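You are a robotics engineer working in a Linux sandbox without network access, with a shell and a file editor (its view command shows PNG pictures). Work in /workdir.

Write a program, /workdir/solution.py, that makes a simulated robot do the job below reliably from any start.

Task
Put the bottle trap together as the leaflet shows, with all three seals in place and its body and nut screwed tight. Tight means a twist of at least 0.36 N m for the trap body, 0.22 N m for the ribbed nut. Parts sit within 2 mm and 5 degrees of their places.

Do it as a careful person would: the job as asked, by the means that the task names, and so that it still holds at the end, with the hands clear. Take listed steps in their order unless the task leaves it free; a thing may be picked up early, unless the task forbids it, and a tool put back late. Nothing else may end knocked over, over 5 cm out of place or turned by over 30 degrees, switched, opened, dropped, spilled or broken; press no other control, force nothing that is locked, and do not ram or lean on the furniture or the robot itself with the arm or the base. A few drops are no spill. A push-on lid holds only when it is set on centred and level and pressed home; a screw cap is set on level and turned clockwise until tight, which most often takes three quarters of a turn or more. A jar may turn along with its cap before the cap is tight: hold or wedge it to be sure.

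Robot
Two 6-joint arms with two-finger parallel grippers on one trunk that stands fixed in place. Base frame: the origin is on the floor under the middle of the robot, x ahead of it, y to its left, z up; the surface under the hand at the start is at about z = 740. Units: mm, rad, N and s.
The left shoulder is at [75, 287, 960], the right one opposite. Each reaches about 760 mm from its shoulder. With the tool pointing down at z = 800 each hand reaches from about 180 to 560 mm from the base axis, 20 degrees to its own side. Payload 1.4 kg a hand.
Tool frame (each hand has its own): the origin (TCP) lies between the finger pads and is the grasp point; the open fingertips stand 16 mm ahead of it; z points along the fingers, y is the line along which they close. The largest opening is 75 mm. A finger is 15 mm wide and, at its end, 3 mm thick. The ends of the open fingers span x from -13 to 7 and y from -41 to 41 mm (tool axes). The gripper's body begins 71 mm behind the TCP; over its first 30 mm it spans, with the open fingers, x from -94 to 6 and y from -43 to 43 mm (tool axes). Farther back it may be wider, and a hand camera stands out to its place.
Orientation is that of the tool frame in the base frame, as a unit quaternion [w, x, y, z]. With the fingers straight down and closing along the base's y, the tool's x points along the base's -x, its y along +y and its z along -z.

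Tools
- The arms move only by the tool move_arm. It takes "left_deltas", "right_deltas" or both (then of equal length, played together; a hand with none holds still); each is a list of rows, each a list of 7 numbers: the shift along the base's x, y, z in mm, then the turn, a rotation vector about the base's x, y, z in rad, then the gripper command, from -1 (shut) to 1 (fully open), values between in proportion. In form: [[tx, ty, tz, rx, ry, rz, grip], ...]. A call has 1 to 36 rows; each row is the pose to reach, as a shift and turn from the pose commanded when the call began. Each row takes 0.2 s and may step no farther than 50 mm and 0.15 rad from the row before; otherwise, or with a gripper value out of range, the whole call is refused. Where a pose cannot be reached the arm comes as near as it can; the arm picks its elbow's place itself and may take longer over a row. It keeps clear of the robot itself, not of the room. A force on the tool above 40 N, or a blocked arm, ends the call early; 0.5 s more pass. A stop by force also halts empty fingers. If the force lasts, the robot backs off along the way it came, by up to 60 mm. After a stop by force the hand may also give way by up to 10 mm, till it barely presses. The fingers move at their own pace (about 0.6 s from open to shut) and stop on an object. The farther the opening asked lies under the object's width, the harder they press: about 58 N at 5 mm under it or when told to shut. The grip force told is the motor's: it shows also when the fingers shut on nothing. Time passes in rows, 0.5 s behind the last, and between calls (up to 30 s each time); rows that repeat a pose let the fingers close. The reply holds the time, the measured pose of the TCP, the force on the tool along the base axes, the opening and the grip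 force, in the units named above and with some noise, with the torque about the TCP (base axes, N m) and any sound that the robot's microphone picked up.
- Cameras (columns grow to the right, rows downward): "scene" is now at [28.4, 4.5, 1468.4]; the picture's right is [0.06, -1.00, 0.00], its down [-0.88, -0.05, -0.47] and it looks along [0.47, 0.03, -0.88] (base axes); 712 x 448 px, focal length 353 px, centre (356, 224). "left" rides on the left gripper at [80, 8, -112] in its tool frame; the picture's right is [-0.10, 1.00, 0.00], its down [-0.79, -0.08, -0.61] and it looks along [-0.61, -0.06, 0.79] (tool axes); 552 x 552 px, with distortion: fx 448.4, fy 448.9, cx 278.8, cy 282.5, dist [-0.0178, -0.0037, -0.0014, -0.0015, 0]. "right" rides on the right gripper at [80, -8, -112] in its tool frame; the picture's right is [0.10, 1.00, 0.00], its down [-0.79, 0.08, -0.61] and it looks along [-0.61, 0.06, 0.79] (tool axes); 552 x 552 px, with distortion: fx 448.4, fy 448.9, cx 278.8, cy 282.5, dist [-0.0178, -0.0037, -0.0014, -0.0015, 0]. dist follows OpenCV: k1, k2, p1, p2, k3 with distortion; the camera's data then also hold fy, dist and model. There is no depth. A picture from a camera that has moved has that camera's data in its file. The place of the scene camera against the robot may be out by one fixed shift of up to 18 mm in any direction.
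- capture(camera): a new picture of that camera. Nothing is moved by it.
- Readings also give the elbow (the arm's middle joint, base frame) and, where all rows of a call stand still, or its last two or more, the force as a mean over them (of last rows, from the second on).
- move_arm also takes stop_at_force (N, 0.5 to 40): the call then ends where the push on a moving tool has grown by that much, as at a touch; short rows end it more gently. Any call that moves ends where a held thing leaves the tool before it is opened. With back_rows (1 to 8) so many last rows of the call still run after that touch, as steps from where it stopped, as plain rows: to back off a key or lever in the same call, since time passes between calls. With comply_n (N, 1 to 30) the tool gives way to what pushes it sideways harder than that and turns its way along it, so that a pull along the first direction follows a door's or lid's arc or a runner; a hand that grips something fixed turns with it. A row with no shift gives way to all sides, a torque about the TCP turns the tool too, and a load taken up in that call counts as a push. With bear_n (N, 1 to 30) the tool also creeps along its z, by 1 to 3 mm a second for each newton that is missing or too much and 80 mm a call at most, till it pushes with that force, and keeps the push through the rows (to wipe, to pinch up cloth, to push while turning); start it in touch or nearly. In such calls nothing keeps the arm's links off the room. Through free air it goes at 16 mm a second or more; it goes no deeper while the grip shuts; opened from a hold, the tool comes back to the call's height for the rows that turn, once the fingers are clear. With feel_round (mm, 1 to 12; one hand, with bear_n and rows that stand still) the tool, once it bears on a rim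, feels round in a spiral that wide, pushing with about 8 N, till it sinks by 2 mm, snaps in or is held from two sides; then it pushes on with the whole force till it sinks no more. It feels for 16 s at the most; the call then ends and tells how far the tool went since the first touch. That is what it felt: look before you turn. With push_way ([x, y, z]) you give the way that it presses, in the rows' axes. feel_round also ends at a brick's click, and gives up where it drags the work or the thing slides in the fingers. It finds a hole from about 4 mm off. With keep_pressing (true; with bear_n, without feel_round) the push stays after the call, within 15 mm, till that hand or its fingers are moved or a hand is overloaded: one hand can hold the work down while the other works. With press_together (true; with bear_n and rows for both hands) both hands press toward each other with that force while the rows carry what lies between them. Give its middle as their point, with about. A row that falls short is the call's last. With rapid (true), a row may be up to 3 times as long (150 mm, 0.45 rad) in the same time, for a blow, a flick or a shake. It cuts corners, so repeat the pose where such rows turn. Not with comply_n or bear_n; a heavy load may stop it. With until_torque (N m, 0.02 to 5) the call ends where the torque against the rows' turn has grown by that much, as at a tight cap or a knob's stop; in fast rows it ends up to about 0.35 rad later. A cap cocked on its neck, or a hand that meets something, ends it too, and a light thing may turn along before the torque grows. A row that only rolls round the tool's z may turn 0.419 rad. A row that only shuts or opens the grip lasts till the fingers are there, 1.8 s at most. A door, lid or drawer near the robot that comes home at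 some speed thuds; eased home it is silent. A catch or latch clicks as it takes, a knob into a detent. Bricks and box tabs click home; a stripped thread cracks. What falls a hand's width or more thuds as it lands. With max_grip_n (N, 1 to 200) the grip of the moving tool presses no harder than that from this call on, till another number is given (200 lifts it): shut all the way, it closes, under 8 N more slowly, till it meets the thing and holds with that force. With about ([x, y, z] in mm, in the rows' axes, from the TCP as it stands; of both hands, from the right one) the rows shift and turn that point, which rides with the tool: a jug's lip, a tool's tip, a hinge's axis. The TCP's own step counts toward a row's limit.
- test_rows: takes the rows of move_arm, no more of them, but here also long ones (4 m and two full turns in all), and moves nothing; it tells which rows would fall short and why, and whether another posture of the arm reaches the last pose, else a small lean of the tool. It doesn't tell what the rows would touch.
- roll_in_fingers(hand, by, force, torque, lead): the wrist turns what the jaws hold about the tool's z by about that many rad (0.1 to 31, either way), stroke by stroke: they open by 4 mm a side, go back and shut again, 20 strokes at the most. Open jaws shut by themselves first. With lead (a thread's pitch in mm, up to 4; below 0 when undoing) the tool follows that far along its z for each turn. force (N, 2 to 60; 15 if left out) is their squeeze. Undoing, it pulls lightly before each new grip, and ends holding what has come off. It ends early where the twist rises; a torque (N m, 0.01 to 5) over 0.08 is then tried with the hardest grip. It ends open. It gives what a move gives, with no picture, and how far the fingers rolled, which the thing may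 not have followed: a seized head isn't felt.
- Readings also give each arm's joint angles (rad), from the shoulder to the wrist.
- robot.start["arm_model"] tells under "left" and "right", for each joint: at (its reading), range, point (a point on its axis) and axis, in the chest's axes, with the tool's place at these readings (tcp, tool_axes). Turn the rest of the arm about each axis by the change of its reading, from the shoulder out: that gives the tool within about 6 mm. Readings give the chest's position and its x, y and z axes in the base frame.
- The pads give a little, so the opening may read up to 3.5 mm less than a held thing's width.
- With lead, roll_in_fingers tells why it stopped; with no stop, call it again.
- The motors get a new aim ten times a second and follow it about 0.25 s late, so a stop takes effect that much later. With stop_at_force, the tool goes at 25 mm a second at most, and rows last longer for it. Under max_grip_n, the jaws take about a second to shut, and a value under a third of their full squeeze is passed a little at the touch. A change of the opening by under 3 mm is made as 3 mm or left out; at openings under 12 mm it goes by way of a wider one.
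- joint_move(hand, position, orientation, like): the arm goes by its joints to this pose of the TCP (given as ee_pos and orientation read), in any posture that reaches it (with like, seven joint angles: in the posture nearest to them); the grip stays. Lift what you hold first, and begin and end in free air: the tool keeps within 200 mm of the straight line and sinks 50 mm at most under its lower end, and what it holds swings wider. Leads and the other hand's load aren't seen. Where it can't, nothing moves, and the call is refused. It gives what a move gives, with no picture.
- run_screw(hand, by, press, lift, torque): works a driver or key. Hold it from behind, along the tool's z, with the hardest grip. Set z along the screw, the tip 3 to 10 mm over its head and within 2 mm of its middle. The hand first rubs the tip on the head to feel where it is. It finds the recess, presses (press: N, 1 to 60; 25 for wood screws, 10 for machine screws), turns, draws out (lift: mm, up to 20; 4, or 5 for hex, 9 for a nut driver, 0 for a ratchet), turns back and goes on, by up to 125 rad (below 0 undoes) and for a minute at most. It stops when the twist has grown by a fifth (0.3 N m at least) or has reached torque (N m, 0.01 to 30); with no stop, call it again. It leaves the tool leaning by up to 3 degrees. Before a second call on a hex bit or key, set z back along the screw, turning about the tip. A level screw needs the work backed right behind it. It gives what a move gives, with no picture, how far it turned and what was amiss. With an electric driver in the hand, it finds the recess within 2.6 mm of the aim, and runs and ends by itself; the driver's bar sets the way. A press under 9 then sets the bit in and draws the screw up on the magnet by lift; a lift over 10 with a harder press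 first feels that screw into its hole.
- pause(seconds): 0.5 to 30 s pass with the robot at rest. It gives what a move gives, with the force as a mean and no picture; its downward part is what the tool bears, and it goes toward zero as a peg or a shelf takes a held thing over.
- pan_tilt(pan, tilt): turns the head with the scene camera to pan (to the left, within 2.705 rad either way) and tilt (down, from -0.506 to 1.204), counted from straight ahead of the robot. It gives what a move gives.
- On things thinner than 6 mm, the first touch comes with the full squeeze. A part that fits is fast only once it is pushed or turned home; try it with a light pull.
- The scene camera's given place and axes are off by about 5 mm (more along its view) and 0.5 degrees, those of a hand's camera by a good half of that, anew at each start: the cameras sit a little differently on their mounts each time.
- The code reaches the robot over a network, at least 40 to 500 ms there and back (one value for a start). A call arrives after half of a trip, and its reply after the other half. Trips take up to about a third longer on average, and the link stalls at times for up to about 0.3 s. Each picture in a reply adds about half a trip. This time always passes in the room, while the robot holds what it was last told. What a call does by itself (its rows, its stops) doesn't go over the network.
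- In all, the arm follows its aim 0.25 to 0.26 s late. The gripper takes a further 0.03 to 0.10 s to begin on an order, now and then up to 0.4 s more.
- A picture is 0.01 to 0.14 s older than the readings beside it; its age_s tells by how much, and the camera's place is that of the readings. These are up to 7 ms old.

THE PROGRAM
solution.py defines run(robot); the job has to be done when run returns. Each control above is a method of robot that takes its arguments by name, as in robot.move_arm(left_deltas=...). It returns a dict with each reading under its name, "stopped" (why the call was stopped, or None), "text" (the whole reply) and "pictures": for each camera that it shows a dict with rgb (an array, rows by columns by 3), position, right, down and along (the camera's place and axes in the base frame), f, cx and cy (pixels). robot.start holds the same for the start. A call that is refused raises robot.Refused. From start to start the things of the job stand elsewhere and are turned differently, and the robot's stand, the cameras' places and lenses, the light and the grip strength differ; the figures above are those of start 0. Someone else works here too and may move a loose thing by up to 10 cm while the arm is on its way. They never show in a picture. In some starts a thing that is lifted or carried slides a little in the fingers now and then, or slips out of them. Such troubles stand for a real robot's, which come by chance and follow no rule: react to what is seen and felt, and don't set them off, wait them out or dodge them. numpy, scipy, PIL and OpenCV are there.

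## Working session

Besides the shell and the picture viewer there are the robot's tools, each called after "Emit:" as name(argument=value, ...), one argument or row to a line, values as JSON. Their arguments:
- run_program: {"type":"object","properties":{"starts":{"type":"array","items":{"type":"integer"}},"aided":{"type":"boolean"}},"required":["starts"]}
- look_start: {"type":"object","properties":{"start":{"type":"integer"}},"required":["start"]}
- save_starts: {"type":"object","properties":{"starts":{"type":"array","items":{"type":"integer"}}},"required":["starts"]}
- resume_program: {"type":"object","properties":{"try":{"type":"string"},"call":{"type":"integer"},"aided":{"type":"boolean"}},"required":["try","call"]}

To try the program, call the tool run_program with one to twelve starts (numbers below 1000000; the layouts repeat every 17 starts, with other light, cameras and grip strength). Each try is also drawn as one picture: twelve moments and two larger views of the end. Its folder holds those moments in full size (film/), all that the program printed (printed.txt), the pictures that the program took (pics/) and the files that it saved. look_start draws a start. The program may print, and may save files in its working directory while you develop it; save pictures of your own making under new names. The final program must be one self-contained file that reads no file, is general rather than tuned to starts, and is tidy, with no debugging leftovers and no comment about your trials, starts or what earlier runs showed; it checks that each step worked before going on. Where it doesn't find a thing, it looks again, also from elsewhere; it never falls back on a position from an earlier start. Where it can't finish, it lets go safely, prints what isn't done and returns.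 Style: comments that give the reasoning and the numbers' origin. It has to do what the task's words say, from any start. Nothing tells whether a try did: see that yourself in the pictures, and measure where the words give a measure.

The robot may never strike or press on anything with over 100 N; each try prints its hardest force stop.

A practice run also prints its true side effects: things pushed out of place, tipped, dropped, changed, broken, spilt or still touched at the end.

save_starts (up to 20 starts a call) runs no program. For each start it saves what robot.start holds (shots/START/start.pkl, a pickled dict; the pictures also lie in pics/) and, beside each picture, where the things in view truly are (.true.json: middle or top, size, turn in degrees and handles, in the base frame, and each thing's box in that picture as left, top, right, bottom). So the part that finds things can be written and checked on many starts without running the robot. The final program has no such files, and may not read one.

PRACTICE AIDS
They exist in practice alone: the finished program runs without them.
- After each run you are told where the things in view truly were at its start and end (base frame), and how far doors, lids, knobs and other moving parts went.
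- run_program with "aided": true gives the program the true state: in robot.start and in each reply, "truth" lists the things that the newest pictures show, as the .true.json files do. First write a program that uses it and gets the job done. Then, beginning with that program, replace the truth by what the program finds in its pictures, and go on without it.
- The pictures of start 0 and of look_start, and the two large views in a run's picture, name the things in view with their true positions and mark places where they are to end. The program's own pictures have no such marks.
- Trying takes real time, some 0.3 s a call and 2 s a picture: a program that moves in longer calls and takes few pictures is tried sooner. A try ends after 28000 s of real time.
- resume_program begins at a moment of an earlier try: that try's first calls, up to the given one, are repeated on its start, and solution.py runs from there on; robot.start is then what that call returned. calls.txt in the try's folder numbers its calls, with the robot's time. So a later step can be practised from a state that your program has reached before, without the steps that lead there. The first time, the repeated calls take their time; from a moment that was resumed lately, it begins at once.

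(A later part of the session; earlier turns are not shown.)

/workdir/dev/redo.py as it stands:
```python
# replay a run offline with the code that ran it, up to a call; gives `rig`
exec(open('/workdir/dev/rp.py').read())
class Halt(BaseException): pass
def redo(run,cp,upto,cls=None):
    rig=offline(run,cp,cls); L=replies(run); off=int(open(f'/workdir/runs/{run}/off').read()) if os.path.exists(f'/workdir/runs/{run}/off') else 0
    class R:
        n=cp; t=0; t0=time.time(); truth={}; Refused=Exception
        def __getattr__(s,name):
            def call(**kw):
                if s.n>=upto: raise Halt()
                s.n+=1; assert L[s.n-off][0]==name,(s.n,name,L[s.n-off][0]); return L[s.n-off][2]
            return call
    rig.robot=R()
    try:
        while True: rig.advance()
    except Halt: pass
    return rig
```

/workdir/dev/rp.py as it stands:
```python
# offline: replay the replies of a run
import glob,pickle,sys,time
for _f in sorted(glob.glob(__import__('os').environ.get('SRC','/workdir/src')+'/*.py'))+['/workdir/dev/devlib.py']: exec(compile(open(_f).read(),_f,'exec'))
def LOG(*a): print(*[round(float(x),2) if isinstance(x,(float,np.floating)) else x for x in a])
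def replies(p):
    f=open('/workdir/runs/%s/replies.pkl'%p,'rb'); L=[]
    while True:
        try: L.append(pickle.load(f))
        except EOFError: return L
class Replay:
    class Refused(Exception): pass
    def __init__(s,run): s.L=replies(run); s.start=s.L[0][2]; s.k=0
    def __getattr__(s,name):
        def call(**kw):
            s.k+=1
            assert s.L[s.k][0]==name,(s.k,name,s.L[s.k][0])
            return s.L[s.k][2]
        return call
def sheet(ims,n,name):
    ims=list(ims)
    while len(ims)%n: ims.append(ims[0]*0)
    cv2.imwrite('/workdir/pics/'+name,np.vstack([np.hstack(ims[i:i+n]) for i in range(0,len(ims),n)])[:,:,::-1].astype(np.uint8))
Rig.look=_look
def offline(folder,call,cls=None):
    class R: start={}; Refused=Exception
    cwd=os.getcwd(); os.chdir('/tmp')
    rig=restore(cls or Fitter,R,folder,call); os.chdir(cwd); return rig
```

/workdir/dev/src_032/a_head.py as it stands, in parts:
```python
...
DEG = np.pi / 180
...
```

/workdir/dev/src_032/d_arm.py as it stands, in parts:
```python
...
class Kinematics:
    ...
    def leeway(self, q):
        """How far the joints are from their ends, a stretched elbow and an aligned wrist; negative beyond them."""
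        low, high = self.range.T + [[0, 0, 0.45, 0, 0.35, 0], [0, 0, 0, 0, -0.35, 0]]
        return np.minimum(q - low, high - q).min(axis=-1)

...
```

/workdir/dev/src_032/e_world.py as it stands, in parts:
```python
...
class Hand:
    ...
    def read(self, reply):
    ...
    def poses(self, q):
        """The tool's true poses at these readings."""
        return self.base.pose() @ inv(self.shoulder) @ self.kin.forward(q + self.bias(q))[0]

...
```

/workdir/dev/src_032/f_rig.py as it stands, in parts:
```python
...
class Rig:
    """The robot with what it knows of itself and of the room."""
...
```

```bash
cd /workdir; cat > dev/t59.py <<'E'
exec(open('/workdir/dev/redo.py').read())
np.set_printoptions(precision=2)
run,cp,a,b=sys.argv[1],int(sys.argv[2]),int(sys.argv[3]),int(sys.argv[4])
Rig.log=lambda *a:None
class F(Fitter):
    def follow(s,paths,**kw):
        q0={h:h.q for h in paths}; tr={h:h.trim for h in paths}
        super().follow(paths,**kw)
        for h,p in paths.items():
            if s.robot.n>=a and h.load:
                print(s.robot.n,h.name,'step',(p[-1]-q0[h])/DEG,'err',(h.q-p[-1])/DEG,'trim',tr[h]/DEG,'way',h.way.round(),'mm',(h.poses(h.q)-h.poses(p[-1]))[:3,3].round(1),'lee %.2f'%h.kin.leeway(h.q))
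redo(run,cp,b,F)
E
ls runs/032_start48/cp3* runs/032_start44/cp3* runs/032_start37/cp0*; SRC=/workdir/dev/src_032 python dev/t59.py 032_start48 338 346 385 | cut -c1-250; SRC=/workdir/dev/src_032 python dev/t59.py 032_start37 79 88 100 | cut -c1-250
```

```text
runs/032_start37/cp003.pkl
runs/032_start37/cp027.pkl
runs/032_start37/cp045.pkl
runs/032_start37/cp079.pkl
runs/032_start44/cp320.pkl
runs/032_start44/cp328.pkl
runs/032_start44/cp390.pkl
runs/032_start48/cp329.pkl
runs/032_start48/cp338.pkl
346 right step [-0.01 -2.62 -2.72  5.39  0.   -0.01] err [ 0.03  0.34 -0.07  0.5  -0.12  0.33] trim [-0.25 -0.13  0.65 -1.    0.2  -1.  ] way [-1. -1. -1.  1. -1. -1.] mm [-2.2  0.2 -2.6] lee 1.13
349 right step [ 30.13   1.67 -32.81  29.64  -5.66  -9.92] err [-0.06  1.25 -1.88  1.14  0.1   0.88] trim [-0.24 -0.21  0.6  -1.    0.21 -1.  ] way [ 1. -1.  1. -1. -1. -1.] mm [ 2.2  2.1 -0.2] lee 0.66
353 right step [ 0.75 -1.53  5.54 -4.71  0.81  0.42] err [-0.04  1.28 -1.56  1.33 -0.16  0.41] trim [-0.2  -0.44  0.92 -1.    0.17 -1.  ] way [ 1. -1.  1. -1.  1.  1.] mm [ 0.5  1.2 -2.4] lee 0.72
354 right step [ 0.02 -1.27  1.57 -1.42  0.13 -0.43] err [ 0.04  0.85 -1.71  1.38  0.02  0.37] trim [-0.17 -0.78  1.   -1.    0.2  -1.  ] way [ 1. -1.  1. -1.  1. -1.] mm [0.6 1.5 1.6] lee 0.73
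355 right step [-0.04 -0.85  1.71 -1.38 -0.02 -0.37] err [-0.06  0.85 -2.11  1.68  0.09  0.51] trim [-0.16 -0.96  1.   -1.    0.18 -1.  ] way [ 1. -1.  1. -1.  1. -1.] mm [1.5 1.1 3.5] lee 0.72
356 right step [ 0.06 -0.85  2.11 -1.69 -0.09 -0.51] err [-0.03  0.67 -2.03  1.62 -0.06  0.17] trim [-0.13 -1.    1.   -1.    0.13 -1.  ] way [ 1. -1.  1. -1.  0. -1.] mm [1.1 1.3 4.4] lee 0.72
357 right step [ 0.03 -0.67  2.03 -1.62  0.06 -0.17] err [ 0.09  0.54 -1.56  1.39 -0.07  0.18] trim [-0.11 -1.    1.   -1.    0.14 -0.95] way [ 1. -1.  1. -1.  1. -1.] mm [-0.3  1.3  3.1] lee 0.73
360 right step [ 0.12 -0.42  1.06 -0.81  0.55 -0.16] err [ 0.07  0.49 -1.19  1.29 -0.16  0.17] trim [-0.12 -1.    1.   -1.    0.15 -0.91] way [ 1. -1.  1. -1.  1. -1.] mm [-1.1  0.6  1.4] lee 0.72
361 right step [-0.08 -0.49  1.19 -1.32  0.15 -0.17] err [ 0.06  0.51 -2.25  1.72 -0.1   0.22] trim [-0.13 -1.    1.   -1.    0.18 -0.87] way [ 0. -1.  1. -1.  1. -1.] mm [0.6 2.2 6.8] lee 0.71
362 right step [-0.07 -0.51  2.27 -1.74  0.09 -0.22] err [ 0.01  0.45 -1.87  1.41 -0.13  0.18] trim [-0.14 -1.    1.   -1.    0.19 -0.85] way [ 0. -1.  1. -1.  1. -1.] mm [0.8 1.7 5.5] lee 0.72
363 right step [-0.01 -0.45  1.88 -1.42  0.12 -0.18] err [ 0.01  0.44 -1.81  1.46 -0.17  0.19] trim [-0.13 -1.    1.   -1.    0.21 -0.82] way [-0. -1.  1. -1.  1. -1.] mm [0.3 1.5 5.1] lee 0.71
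364 right step [-0.01 -0.44  1.81 -1.46  0.17 -0.19] err [-0.02  0.43 -1.8   1.47 -0.19  0.16] trim [-0.12 -1.    1.   -1.    0.24 -0.79] way [-0. -1.  1. -1.  1. -1.] mm [0.4 1.3 5.2] lee 0.71
367 right step [-0.02 -0.29  1.73 -1.45  0.29 -0.18] err [ 0.18  0.35 -1.81  1.52  0.22  0.46] trim [-0.1  -1.    1.   -1.    0.27 -0.76] way [-0. -1.  1. -1.  1. -1.] mm [-0.2  1.6  5.7] lee 0.71
368 right step [-0.19 -0.35  1.81 -1.53 -0.24 -0.47] err [ 0.05  0.36 -1.76  1.36 -0.    0.51] trim [-0.14 -1.    1.   -1.    0.18 -0.83] way [-1. -1.  1. -1. -1. -1.] mm [0.4 1.7 5.6] lee 0.72
369 right step [-0.05 -0.36  1.76 -1.36 -0.01 -0.51] err [ 0.    0.34 -1.78  1.4  -0.02  0.47] trim [-0.14 -1.    1.   -1.    0.16 -0.9 ] way [-1. -1.  1. -1. -1. -1.] mm [0.6 1.4 5.8] lee 0.72
370 right step [-0.   -0.34  1.78 -1.4   0.02 -0.47] err [ 0.    0.34 -1.73  1.36 -0.02  0.47] trim [-0.13 -1.    1.   -1.    0.15 -0.95] way [-1. -1.  1. -1. -1. -1.] mm [0.6 1.4 5.6] lee 0.72
371 right step [-0.   -0.34  1.73 -1.36  0.02 -0.47] err [ 0.05  0.12 -0.98  1.08 -0.02  0.41] trim [-0.12 -1.    1.   -1.    0.14 -1.  ] way [-1. -1.  1. -1. -0. -1.] mm [-0.9  0.2  3.3] lee 0.72
374 right step [ 0.04 -0.14  0.89 -0.91  0.28 -0.1 ] err [-0.01  0.16 -0.92  0.92 -0.26  0.12] trim [-0.12 -0.94  1.   -1.    0.14 -1.  ] way [-1. -1.  1. -1.  1. -1.] mm [-0.6  0.5  2.9] lee 0.72
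375 right step [ 0.01 -0.16  0.92 -0.92  0.26 -0.12] err [-0.02  0.24 -1.51  1.17 -0.24  0.23] trim [-0.1  -0.89  1.   -1.    0.2  -0.94] way [-1. -1.  1. -1.  1. -1.] mm [0.3 1.4 5.3] lee 0.72
376 right step [ 0.02 -0.24  1.51 -1.18  0.23 -0.23] err [-0.05  0.23 -1.6   1.15 -0.21  0.15] trim [-0.09 -0.87  1.   -1.    0.25 -0.91] way [-0. -1.  1. -1.  1. -1.] mm [0.9 1.5 5.9] lee 0.72
377 right step [ 0.05 -0.23  1.6  -1.15  0.21 -0.15] err [ 0.07  0.15 -1.47  1.22 -0.23  0.16] trim [-0.06 -0.86  1.   -1.    0.29 -0.86] way [-0. -1.  1. -1.  1. -1.] mm [-0.4  1.6  5.7] lee 0.72
378 right step [-0.07 -0.15  1.47 -1.22  0.23 -0.16] err [-0.09  0.08 -1.24  0.97 -0.22  0.16] trim [-0.08 -0.81  1.   -1.    0.33 -0.83] way [-1. -1.  1. -1.  1. -1.] mm [0.5 0.8 5.2] lee 0.72
381 right step [ 0.07 -0.18  1.38 -1.09  0.25 -0.06] err [-0.02  0.22 -1.38  1.2  -0.11  0.33] trim [-0.04 -0.76  1.   -1.    0.36 -0.79] way [-0. -1.  1. -1.  1. -1.] mm [0.1 0.7 4.6] lee 0.72
382 right step [ 0.02 -0.22  1.38 -1.2   0.11 -0.33] err [-0.    0.16 -1.22  1.05 -0.17  0.47] trim [-0.03 -0.75  1.   -1.    0.36 -0.81] way [ 0. -1.  1. -1.  1. -1.] mm [-0.2  1.   4.4] lee 0.72
383 right step [ 0.   -0.16  1.22 -1.05  0.17 -0.48] err [ 0.08  0.12 -1.06  0.94 -0.15  0.45] trim [-0.03 -0.72  1.   -1.    0.37 -0.87] way [ 0. -1.  1. -1.  1. -1.] mm [-0.8  1.3  3.9] lee 0.72
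384 right step [-0.08 -0.12  1.06 -0.94  0.15 -0.45] err [ 0.11  0.34 -1.78  1.44  0.11  0.4 ] trim [-0.05 -0.68  1.   -1.    0.38 -0.92] way [-1. -1.  1. -1.  1. -1.] mm [0.2 1.5 5.8] lee 0.71
385 right step [-0.11 -0.33  1.78 -1.46 -0.12 -0.4 ] err [ 0.16  0.27 -1.61  1.28  0.01  0.33] trim [-0.08 -0.72  1.   -1.    0.31 -0.95] way [-1. -1.  1. -1.  0. -1.] mm [-0.3  1.9  5.4] lee 0.72
89 right step [ 0.   -3.05 -0.81  3.9   0.    0.  ] err [-0.    0.67  0.1   0.55  0.06  0.06] trim [ 0.03  0.09 -0.15  0.07 -0.02 -0.02] way [ 0. -1. -1.  1. -0.  1.] mm [-3.2 -2.8 -8.3] lee 0.92
91 right step [ -8.52  -8.88  -0.78  43.51 -29.2  135.67] err [ 0.13 -0.05 -0.27  0.37  0.72 -0.42] trim [ 0.03 -0.12 -0.17 -0.1  -0.03 -0.03] way [-1.  1.  1. -1. -1.  1.] mm [-0.1 -0.1 -0.4] lee 0.31
95 right step [-0.43  2.01  1.35 -3.4  -1.27 -0.33] err [ 0.26 -0.01  0.08 -0.27  0.78  0.18] trim [-0.   -0.1  -0.1  -0.17 -0.17  0.05] way [-1.  1.  1. -1. -1. -1.] mm [-0.3  0.8 -2. ] lee 0.31
96 right step [-0.25  0.03 -0.07  0.26 -0.78 -0.19] err [ 0.01  0.18  0.13 -0.13  0.43 -0.17] trim [-0.08 -0.08 -0.11 -0.07 -0.39 -0.  ] way [-1.  1.  1. -1. -1. -1.] mm [-0.1 -0.7 -3. ] lee 0.31
97 right step [-0.01 -0.18 -0.13  0.13 -0.43  0.16] err [ 0.07  0.2   0.32 -0.44  0.42  0.01] trim [-0.07 -0.13 -0.14 -0.02 -0.48  0.05] way [-1.  1.  1. -1. -1.  0.] mm [-0.4 -0.3 -3.7] lee 0.31
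98 right step [-0.07 -0.2  -0.32  0.44 -0.42 -0.01] err [-0.02  0.06  0.36 -0.1   0.46  0.2 ] trim [-0.09 -0.18 -0.22  0.11 -0.56  0.04] way [-1.  1.  1. -1. -1. -0.] mm [-0.5 -1.3 -3.2] lee 0.31
99 right step [ 0.03 -0.06 -0.36  0.1  -0.46 -0.2 ] err [ 0.04 -0.04  0.49 -0.48  0.37  0.04] trim [-0.07 -0.18 -0.31  0.13 -0.64 -0.03] way [-1.  1.  1. -1. -1. -1.] mm [-0.5 -0.6 -2.6] lee 0.31
```

```bash
cd /workdir && ls && wc -l src/* && ls dev | head -100 && ls runs 2>/dev/null | head; cat dev/mk.sh
```

```text
dev
pics
runs
shots
solution.py
src
start0
    97 src/a_head.py
   226 src/b_shapes.py
   225 src/c_vision.py
    84 src/d_arm.py
   201 src/e_world.py
   282 src/f_rig.py
   261 src/g_find.py
   260 src/h_hands.py
   561 src/i_job.py
     7 src/j_run.py
  2204 total
base0.py
base1.py
batch.pkl
batch.py
batch2.pkl
caminit.pkl
devlib.py
dry.py
fake.py
kd.pkl
kin.py
kitfits.pkl
lg.sh
mk.sh
off.py
ov.py
pics.py
rd.py
redo.py
rp.py
shape.py
src_027
src_028
src_032
surveys.pkl
sv.py
t1.py
t10.py
t11.py
t12.py
t13.py
t14.py
t15.py
t16.py
t2.py
t20.py
t21.py
t22.py
t23.py
t24.py
t3.py
t30.py
t31.py
t32.py
t33.py
t34.py
t4.py
t40.py
t41.py
t42.py
t5.py
t50.py
t51.py
t52.py
t53.py
t54.py
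t55.py
t56.py
t57.py
t58.py
t59.py
t6.py
t7.py
t8.py
t9.py
tr.py
vis0.py
x1.py
x10.py
x11.py
x12.py
x13.py
x2.py
x20.py
x21.py
x22.py
x23.py
x3.py
x4.py
x5.py
x6.py
x7.py
x8.py
x9.py
xlib.py
020_start13
021_start13
022_start13
023_start13
024_start13
025_start13
026_start17
026_start18
026_start19
026_start20
#!/bin/bash
# build solution.py from the sources plus an experiment
cd /workdir; cat src/*.py dev/devlib.py "$@" > solution.py; python -c "import ast;ast.parse(open('solution.py').read())"
```

```bash
cd /workdir && cat src/a_head.py src/d_arm.py src/f_rig.py
```

```text
"""Assemble the bottle trap."""
import collections
import copy
import functools
import itertools

import cv2
import numpy as np
from scipy.spatial.transform import Rotation

cv2.setNumThreads(1)  # the pictures are too small to gain from threads

# Units: mm, rad, N. A pose is a 4 x 4 matrix; a "nudge" is a shift and a rotation vector in its own axes.
X, Y, Z = np.eye(3)
DEG = np.pi / 180
TABLE = 740.0             # given by the task
BOARD_TOP = TABLE + 10.0  # the parts board is 10 mm thick


class Stuck(Exception):
    """A step cannot be done as planned."""


def turn(vector):
    return cv2.Rodrigues(np.asarray(vector, float))[0]


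def turn_of(matrix):
    return cv2.Rodrigues(np.ascontiguousarray(matrix[:3, :3]))[0].ravel()


def pose(shift=(0, 0, 0), rotation=np.eye(3)):
    result = np.eye(4)
    result[:3, :3], result[:3, 3] = rotation, shift
    return result


def inv(T):
    return pose(-T[:3, :3].T @ T[:3, 3], T[:3, :3].T)


def nudge(d):
    return pose(d[:3], turn(d[3:]))


def gap(A, B):
    """The nudge that takes pose A to pose B."""
    D = inv(A) @ B
    return np.r_[D[:3, 3], turn_of(D)]


def between(A, B, share):
    return A @ nudge(gap(A, B) * share)


def raised(T, height):
    return pose(height * Z) @ T


def adjoint(T):
    """Carries a nudge in T's own axes over to the axes that T is given in."""
    A = np.kron(np.eye(2), T[:3, :3])
    A[:3, 3:] = np.cross(T[:3, 3], T[:3, :3].T).T
    return A


def spread_of(shifts, degrees):
    """The covariance of a nudge with these standard deviations."""
    return np.diag(np.r_[np.broadcast_to(shifts, 3), np.broadcast_to(degrees, 3) * DEG] ** 2)


def moved(T, points):
    return points @ T[:3, :3].T + T[:3, 3]


def unit(v):
    return v / np.maximum(np.linalg.norm(v, axis=-1, keepdims=True), 1e-9)


def angle_between(a, b):
    return float(np.arccos(np.clip(unit(a) @ unit(b), -1, 1)))


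def box_distance(points, low, high):
    """From points to a box; negative inside it."""
    beyond = np.maximum(low - points, points - high)
    return np.sqrt(np.sum(np.maximum(beyond, 0) ** 2, axis=-1)) + np.minimum(beyond.max(axis=-1), 0)


def swing(a, b):
    """The smallest rotation that takes direction a to direction b."""
    axis = np.cross(a, b)
    if np.linalg.norm(axis) < 1e-9 and a @ b < 0:
        axis = np.cross(a, [0.6, 0.48, 0.64])
    return turn(unit(axis) * angle_between(a, b))


# ---------------------------------------------------------------------------------------------------------------
# The arms' kinematics.

DOWN = np.diag([-1.0, 1.0, -1.0])  # fingers straight down, closing along the base's y
JOINTS = [0, 1, 3, 4, 5, 6]        # the readings list seven joints; the third does not exist


class Kinematics:
    """A turret, three parallel pitch joints, and two wrist joints whose axes meet in a hub."""
    SQUARE = np.array([0, 0, 1, 1, 1, 0]) * np.pi / 2  # here all axes lie along the base's and the tool is DOWN

    def __init__(self, model, chest):
        self.range = np.array(model["range"])[JOINTS]
        self.at, self.points = np.array(model["at"])[JOINTS], np.array(model["point"])[JOINTS] + chest
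        self.axes, self.tool = unit(np.array(model["axis"])[JOINTS]), pose(np.add(model["tcp"], chest))
        tool, points, axes = self.forward(self.SQUARE)
        # Keep the model in its square posture, without the rounding errors that would spoil the inverse.
        self.at, self.points, self.axes, self.tool = self.SQUARE, points, axes.round(), pose(tool[:3, 3], DOWN)
        self.points[:, 1] = self.tool[1, 3] = points[:, 1].mean()
        self.points[5, 2] = points[4, 2]
        self.signs = self.axes.sum(axis=1)

    def forward(self, q):
        """Tool poses, joint points and joint axes for joint angles (..., 6)."""
        change = (np.asarray(q) - self.at)[..., None, None]
        cross = np.cross(np.eye(3), self.axes[:, None])
        turns = np.eye(3) + np.sin(change) * cross + (1 - np.cos(change)) * (cross @ cross)
        links = np.zeros(turns.shape[:-2] + (4, 4))
        links[..., :3, :3], links[..., 3, 3] = turns, 1
        links[..., :3, 3] = self.points - (turns @ self.points[..., None])[..., 0]
        for k in range(1, 6):
            links[..., k, :, :] = links[..., k - 1, :, :] @ links[..., k, :, :]
        points = (links[..., :3, :3] @ self.points[..., None])[..., 0] + links[..., :3, 3]
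        return links[..., 5, :, :] @ self.tool, points, (links[..., :3, :3] @ self.axes[..., None])[..., 0]

    def inverse(self, T):
        """Joint angles (elbow up) for tool poses (..., 4, 4); out of reach, the elbow is beyond its range."""
        turret, shoulder, elbow, wrist, _, hub = self.points
        R = T[..., :3, :3] @ DOWN
        out = T[..., :3, 3] + R @ (hub - self.tool[:3, 3]) - turret
        yaw = np.arctan2(out[..., 1], out[..., 0])
        c, s = np.cos(yaw)[..., None], np.sin(yaw)[..., None]
        ahead, aside = c * R[..., 0, :] + s * R[..., 1, :], c * R[..., 1, :] - s * R[..., 0, :]
        pitch = np.arctan2(ahead[..., 2], R[..., 2, 2])
        lean, roll = -np.arcsin(np.clip(aside[..., 2], -1, 1)), np.arctan2(aside[..., 0], aside[..., 1])
        # In the arm's plane a vector is the complex number z + ix, and a pitch turns it by that angle.
        upper, fore, neck, start = (v[2] + 1j * v[0] for v in (elbow - shoulder, wrist - elbow, wrist - hub,
                                                               shoulder - turret))
        span = out[..., 2] + 1j * np.hypot(out[..., 0], out[..., 1]) + neck * np.exp(1j * pitch) - start
        bend = np.arccos(np.clip((abs(span) ** 2 - abs(upper) ** 2 - abs(fore) ** 2) / (2 * abs(upper * fore)), -1, 1))
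        second = bend - np.angle(fore / upper)
        first = np.angle(span / (upper + fore * np.exp(1j * second)))
        q = self.SQUARE + self.signs * np.stack([yaw, first, second, pitch - first - second, lean, roll], axis=-1)
        q[..., 2] = np.where(bend > 0, q[..., 2], -1)
        return q

    def leeway(self, q):
        """How far the joints are from their ends, a stretched elbow and an aligned wrist; negative beyond them."""
        low, high = self.range.T + [[0, 0, 0.45, 0, 0.35, 0], [0, 0, 0, 0, -0.35, 0]]
        return np.minimum(q - low, high - q).min(axis=-1)

    def jacobian(self, q):
        """The tool's shift and turn (base axes) per turn of each joint."""
        tool, points, axes = self.forward(q)
        return np.concatenate([np.cross(axes, tool[..., None, :3, 3] - points), axes], axis=-1).swapaxes(-1, -2)

    def weight(self, q):
        """Roughly the torque (N m) of the arm's weight on each joint: 15 N at the elbow, 10 at wrist and hand."""
        tool, points, axes = self.forward(q)
        masses = [(points[..., 2, :], [0, 15, 0, 0, 0, 0]), (points[..., 3, :], [0, 10, 10, 0, 0, 0]),
                  (points[..., 5, :] + 60 * tool[..., :3, 2], [0, 10, 10, 10, 10, 0])]
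        return sum(np.sum(np.cross(at[..., None, :] - points, -Z) * axes, axis=-1) * load for at, load in masses) / 1000


def gripper_balls(opening):
    """Balls (x, y, z, radius) in tool axes that fill the fingers, the gripper's body and the camera."""
    rows = [(14.5, 1.5, (-5.5, 0, 5.5)), (7, 2.2, (-11, -3, 5)), (-3, 3, (-20, -8, 4)), (-13, 4, (-27, -12, 3)),
            (-25, 6, (-34, -16, 1)), (-38, 9, (-42, -22, -2)), (-54, 14, (-35, -7)), (-58, 10, (-84, -60))]
    fingers = [(x, side * (opening / 2 + r), z, r) for side in (1, -1) for z, r, xs in rows for x in xs]
    body = [(x, y, -82, 22) for x in (-72, -44, -16) for y in (-28, 0, 28)] + [(-44, 0, z, 33) for z in (-110, -140)]
    camera = [(x, 0, -125, 14) for x in (5, 30, 55)] + [(86, 0, -120, 27)]
    return np.array(fingers + body + camera, float)


# ---------------------------------------------------------------------------------------------------------------
# Moving and looking.

def paced(q, poses, shift, angle):
    """Rows along a fine path of joint angles, with steps up to shift (mm) and angle (rad), easing in and out."""
    steps = np.array([gap(a, b) for a, b in zip(poses[:-1], poses[1:])])
    way = np.r_[0, np.cumsum(np.maximum(np.linalg.norm(steps[:, :3], axis=1) / shift,
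                                        np.linalg.norm(steps[:, 3:], axis=1) / angle) + 1e-6)]
    count, speeds = 1, np.zeros(1)
    while speeds.sum() < way[-1]:
        k = np.arange(count)  # no step under 2 mm: the arm does not answer to very small ones
        speeds, count = np.clip(np.minimum((k + 1) / 2.5, (count - k - 0.5) / 3), min(1, 2.2 / shift), 1), count + 1
    marks = np.cumsum(speeds) / speeds.sum() * way[-1]
    return np.stack([np.interp(marks, way, column) for column in q.T], axis=1)


class Rig:
    """The robot with what it knows of itself and of the room."""
    PLATE = (-300, -410, 0), (170, 410, 895)  # the plate that carries the arms, and the trunk below it
    POLE = (-20, -50, 0), (90, 50, 1500)      # the head's mast
    WALL = 505.0, 380.0                       # how far to the right of the board's middle, and of the robot's, it is free

    def __init__(self, robot):
        self.robot, self.world = robot, Filter()
        self.hands = [Hand(self.world, name, robot.start) for name in ("left", "right")]
        self.eyes = {hand.name: hand.eye for hand in self.hands}
        self.eyes["scene"] = Frame(self.world, GROUND, np.eye(4), np.zeros((6, 6)))
        self.board, self.leaflet = Thing(self.world, "board", BOARD), Thing(self.world, "leaflet", LEAFLET)
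        self.parts = {name: Thing(self.world, name, shape) for name, shape in PARTS.items()}

    def other(self, hand):
        return self.hands[hand is self.hands[0]]

    def family(self, part):
        """The part and all that is built together with it."""
        return [other for other in self.parts.values() if other.root() is part.root()]

    def skin(self, parts, frame):
        return np.vstack([np.zeros((0, 3))] + [moved(inv(frame.pose()) @ part.pose(), part.shape.skin) for part in parts])

    def cargo(self, hand):
        """Points on what the hand carries, in tool axes."""
        return self.skin([part for part in self.parts.values() if part.root().parent is hand], hand)

    # -- Room

    def distance(self, points, but=()):
        """From points to the furniture, the robot's stand and the things that lie about."""
        near = [points[..., 2] - TABLE, box_distance(points, *self.PLATE), box_distance(points, *self.POLE)]
        if self.board.known:
            near.append(np.maximum(self.WALL[0] - moved(inv(self.board.pose()), points)[..., 0],
                                   self.WALL[1] + points[..., 1]))
        # A part that is missing may be standing anywhere.
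        near += [points[..., 2] - BOARD_TOP - np.ptp(self.skin(self.family(part), part)[:, 2])
                 for part in self.parts.values() if not part.known and part not in but]
        near = np.min(near, axis=0)
        for thing in [self.board, self.leaflet, *self.parts.values()]:
            if thing.known and thing not in but and thing.root().parent is GROUND:
                local = moved(inv(thing.pose()), points)
                # Only points that can come nearer than 40 mm matter.
                close = (local[..., 2] < 55 if thing is self.board else local[..., 1] > -90 if thing is self.leaflet
                         else np.sum(local ** 2, axis=-1) < (thing.shape.reach + 90) ** 2)
                near[close] = np.minimum(near[close], thing.shape.distance(local[close]))
        return near

    def clearance(self, hand, q, opening=None, cargo=np.zeros((0, 3)), but=()):
        centres, radii = hand.balls(q, hand.opening if opening is None else opening, cargo)
        return (self.distance(centres, but) - radii).min(axis=-1)

    def gaps_to_other(self, hand, centres, radii, stance=None):
        """From balls of one arm to the other arm, as it stands or at these joint angles."""
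        other = self.other(hand)
        theirs, large = other.balls(other.q if stance is None else stance, other.opening, self.cargo(other))
        squares = np.sum(centres ** 2, axis=-1)[..., None] + np.sum(theirs ** 2, axis=-1) - 2 * centres @ theirs.T
        return (np.sqrt(np.maximum(squares, 0)) - large).min(axis=-1) - radii

    def apart(self, hand, q, stance=None):
        return self.gaps_to_other(hand, *hand.balls(q, hand.opening, self.cargo(hand)), stance).min(axis=-1)

    # -- Moving

    def take_reply(self, reply):
        for hand in self.hands:
            hand.read(reply)
        self.reply = reply

    def drive(self, aims, **options):
        """Send rows of joint aims ({hand: rows}) as tool poses. Returns why it stopped early, if it did."""
        count = max(len(rows) for rows in aims.values())
        aims = {hand: np.vstack([rows] + [rows[-1]] * (count - len(rows))) for hand, rows in aims.items()}
        for part in np.array_split(np.arange(count), -(-count // 36)):
            deltas = {}
            for hand, rows in aims.items():
                start, spin, deltas[hand.name + "_deltas"] = hand.kin.forward(hand.aim)[0], np.zeros(3), []
                for T in hand.kin.forward(rows[part])[0]:
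                    short = Rotation.from_matrix(T[:3, :3] @ start[:3, :3].T).as_rotvec()
                    spin = min(short, short - 2 * np.pi * unit(short), key=lambda v: np.linalg.norm(v - spin))
                    deltas[hand.name + "_deltas"].append(np.r_[T[:3, 3] - start[:3, 3], spin, hand.grip].tolist())
            self.take_reply(self.robot.move_arm(**deltas, **options))
            stopped = self.reply["stopped"] or ("out of reach" in self.reply["text"] and "out of reach")
            for hand, rows in aims.items():
                hand.aim = hand.q if stopped else rows[part[-1]]
            if any(hand.load and not hand.holds() for hand in self.hands) or "left the tool" in (stopped or ""):
                raise Stuck("a part slipped out of the fingers")
            if stopped:
                return stopped

    def follow(self, paths, shift=42.0, angle=0.135, free=True, **options):
        """Move along fine paths of joint angles ({hand: path}). Each joint's aim leads it by what friction holds
        it back, and by a trim for the load, which is learnt from how the moves through free air end."""
        aims = {}
        for hand, path in paths.items():
            rows, aims[hand] = paced(path, hand.kin.forward(path)[0], shift, angle), []
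            for step, row in zip(np.diff(np.vstack([hand.q, rows]), axis=0), rows):
                hand.way = np.clip(hand.way + step / (0.15 * DEG), -1, 1)
                aims[hand].append(row + hand.trim + hand.way * hand.FRICTION)
        stopped = self.drive(aims, **options)
        if stopped:
            raise Stuck(stopped)
        for hand, path in paths.items():
            if free:
                hand.trim = np.clip(0.9 * hand.trim + (0.2 if shift > 20 else 0.3) * (path[-1] - hand.q), -DEG, DEG)

    def line(self, hand, *goals):
        """Joint angles along straight lines through these true tool poses."""
        ends = [hand.pose(), *goals]
        path = hand.solve(np.array([between(a, b, share) for a, b in zip(ends[:-1], ends[1:])
                                    for share in np.linspace(0, 1, 12)]))
        if hand.kin.leeway(path[1:]).min() < min(-0.02, hand.kin.leeway(hand.q) - 0.01):
            raise Stuck("a straight move leaves the reach of the arm")
        return path

    def glide(self, hand, *goals, speed=60.0, **options):
        self.follow({hand: self.line(hand, *goals)}, shift=speed * 0.2, angle=min(0.13, speed * 0.002), **options)

    def route(self, hand, goal):
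        """A smooth path to these joint angles that keeps clear of everything, or None. It is a Bezier curve in
        joint space; its inner points are the ends raised, and then scattered more and more."""
        cargo, random = self.cargo(hand), np.random.default_rng(0)
        t = np.linspace(0, 1, 41)[:, None]
        weights = np.hstack([(1 - t) ** 3, 3 * t * (1 - t) ** 2, 3 * t * t * (1 - t), t ** 3])
        ends = np.array([hand.q, goal])
        ups = np.array([np.linalg.lstsq(hand.kin.jacobian(q) * np.r_[1, 1, 1, 50, 50, 50][:, None], np.r_[Z, 0, 0, 0],
                                        rcond=None)[0] for q in ends])
        for scatter in (0, 0.15, 0.3, 0.5, 0.7):
            heights = np.array([(a, b) for a in (0, 60, 130, 220) for b in (0, 60, 130, 220)])
            inner = ends + np.diff(ends, axis=0) * [[1], [-1]] * (heights[..., None] == 0) / 3 + heights[..., None] * ups
            inner = np.repeat(inner, 3 if scatter else 1, axis=0)
            inner = inner + scatter * random.standard_normal(inner.shape)
            paths = weights @ np.concatenate([np.tile(hand.q, (len(inner), 1, 1)), inner,
                                              np.tile(goal, (len(inner), 1, 1))], axis=1)
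            paths = paths[hand.kin.leeway(paths).min(axis=1) >= min(0.02, hand.kin.leeway(ends).min() - 0.005)]
            for path in paths[np.argsort(np.linalg.norm(np.diff(paths, axis=1), axis=2).sum(axis=1))]:
                # 25 mm to spare on the way, for the arm cuts corners; near its ends no less than it has there.
                centres, radii = hand.balls(path, max(hand.opening, 37.5 * (hand.grip + 1)), cargo)
                have = np.minimum(self.distance(centres) - radii, self.gaps_to_other(hand, centres, radii) - 15)
                need = np.min([np.minimum(have[k], 12) - 1 + 0.12 * np.linalg.norm(centres - centres[k], axis=-1)
                               for k in (0, -1)], axis=0)
                if (have >= np.minimum(need, 25)).all():
                    return path

    def travel(self, hand, goals, then=(), first=True):
        """Go to the first of these joint angles to which there is a way, and tell whether there was one. If this arm
        comes first, the other gives way where it would hinder that or the poses to follow."""
        for goal in goals:
            needs = np.array([goal, *(hand.solve(T) for T in then)])
            path = self.route(hand, goal) if not first or self.apart(hand, needs).min() > 40 else None
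            if path is None and first and self.park(self.other(hand)):
                path = self.route(hand, goal)
            if path is not None:
                self.follow({hand: path})
                return True
        return self.park(hand) and self.travel(hand, goals, then, first)  # from its own side more ways are open

    def park(self, *hands):
        """Move arms out to their own sides, where they hide nothing from the head. Tells whether any moved."""
        goals = {hand: hand.solve(pose([250, 30 + hand.side * 330, 990], DOWN)) for hand in hands}
        paths = {hand: self.route(hand, goal) for hand, goal in goals.items() if np.abs(goal - hand.q).max() > 0.1}
        paths = {hand: path for hand, path in paths.items() if path is not None}
        if paths:
            self.follow(paths)
        return bool(paths)

    def relax(self, hand):
        """Aim the joints where they are, so that the arm does not spring when it is let go."""
        hand.way = np.zeros(6)
        self.drive({hand: np.array([hand.q + hand.trim] * 2)})

    def fingers(self, hand, opening, **options):
        hand.grip = float(np.clip(opening / 37.5 - 1, -1, 1))
        return self.drive({hand: hand.aim[None]}, **options)

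    def lean(self, hand, T, force, rows=4, torque=(0, 0, 0), **options):
        """Press with this force, the tool being at pose T. The joints are springs, so each is aimed as far
        beyond as its share of the force takes; a straight line beyond would also push sideways."""
        q = hand.solve(T)
        aim = q + hand.kin.jacobian(q).T @ np.r_[np.array(force) / 1000, torque] / hand.STIFFNESS
        shares = np.linspace(0, 1, rows + 1)[1:, None]
        return self.drive({hand: np.vstack([hand.aim + shares * (aim - hand.aim), aim, aim])}, **options)

    # -- Looking

    def picture(self, camera):
        """A new picture, with the arms masked out."""
        data = self.robot.capture(camera=camera)["pictures"][camera]
        if camera == "scene":  # the task gives its place as off by up to 18 + 5 mm and half a degree
            self.eyes[camera].reset(GROUND, camera_pose(data), spread_of(10, 0.5))
        picture = Picture(data)
        picture.camera, picture.eye = camera, self.eyes[camera]
        self.mask(picture)
        return picture

    def mask(self, picture):
        view = inv(picture.eye.pose())
        for hand in self.hands:
            gripper, links = hand.hulls()
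            for points in gripper + ([] if hand.name == picture.camera else links):
                picture.cover(moved(view, points), 4)

    def blockers(self, view, but):
        return [(part.shape, view @ part.pose()) for part in self.parts.values() if part.known and part is not but]

    def jolt(self, part, shift, degrees):
        """The part may have moved by about this much, with all that is built together with it."""
        root = part.root()
        if root.standing:
            root.doubt(spread_of((shift, shift, 0), (0, 0, 2 * degrees)))
        else:
            lever = adjoint(inv(root.pose()) @ part.pose())
            root.doubt(lever @ spread_of(shift, degrees) @ lever.T)

    def fit(self, picture, thing):
        """The thing's best fit near its expected place, and the error that even a perfect one has."""
        prior, spread = self.world.expect(thing, picture.eye)
        # The outlines are good to 0.2 mm; on a part that is half a degree, and half a percent of its distance.
        floor = spread_of(0.2, 0.1 if thing is self.board else 0.5)
        if thing is not self.board:
            floor[:3, :3] += np.outer(*[0.005 * inv(prior)[:3, 3]] * 2)
        return match(picture, thing.shape, prior, spread + floor, self.blockers(inv(picture.eye.pose()), thing)), floor

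    def measure(self, picture, thing, least=0.35, seek=False):
        """Fit a thing to the picture and take that in. Returns its quality, or None if it is not in view. With seek,
        a poor fit is tried again as if the thing had been pushed."""
        if not thing.known:
            return None
        fit, floor = self.fit(picture, thing)
        if fit.count < 20 or fit.share < 0.15:
            return None
        if seek and fit.quality < 0.5:
            before = self.world.cov.copy()
            self.jolt(thing, 5, 8)
            wide = self.fit(picture, thing)[0]
            if wide.share > 0.3 and wide.quality > max(0.42, fit.quality + 0.12):
                self.log("wide", thing.name, fit.quality, wide.quality, gap(fit.pose, wide.pose) / SS)
                fit = wide
            else:
                self.world.cov = before
        if fit.quality > 0.4:  # a thing in full view never fits worse than that
            thing.misses = 0
        elif fit.quality < 0.3 and fit.share > 0.6:
            thing.misses += 1
        if fit.quality < least or fit.surprise > 25:
            return 0.0
        self.world.observe(thing, picture.eye, fit.pose, fit.info, fit.pull, floor)
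        return fit.quality

    def look(self, camera, *things):
        """Take a picture and measure the board, these things, and the others that are in view."""
        picture = self.picture(camera)
        self.measure(picture, self.board)
        seen = {thing: self.measure(picture, thing, seek=True) for thing in things}
        return {part: seen[part] if part in seen else self.measure(picture, part, 0.5) for part in self.parts.values()}

    def calibrate_mounts(self):
        """The fingers in the first pictures tell where each camera sits on its hand."""
        for hand in self.hands:
            prior, spread = self.world.expect(hand, hand.eye)
            fit = match(Picture(self.robot.start["pictures"][hand.name]), Fingers(hand.opening), prior, spread)
            if fit.quality > 0.5:
                self.world.observe(hand, hand.eye, fit.pose, fit.info, fit.pull, spread_of(0.3, 0.2))
```

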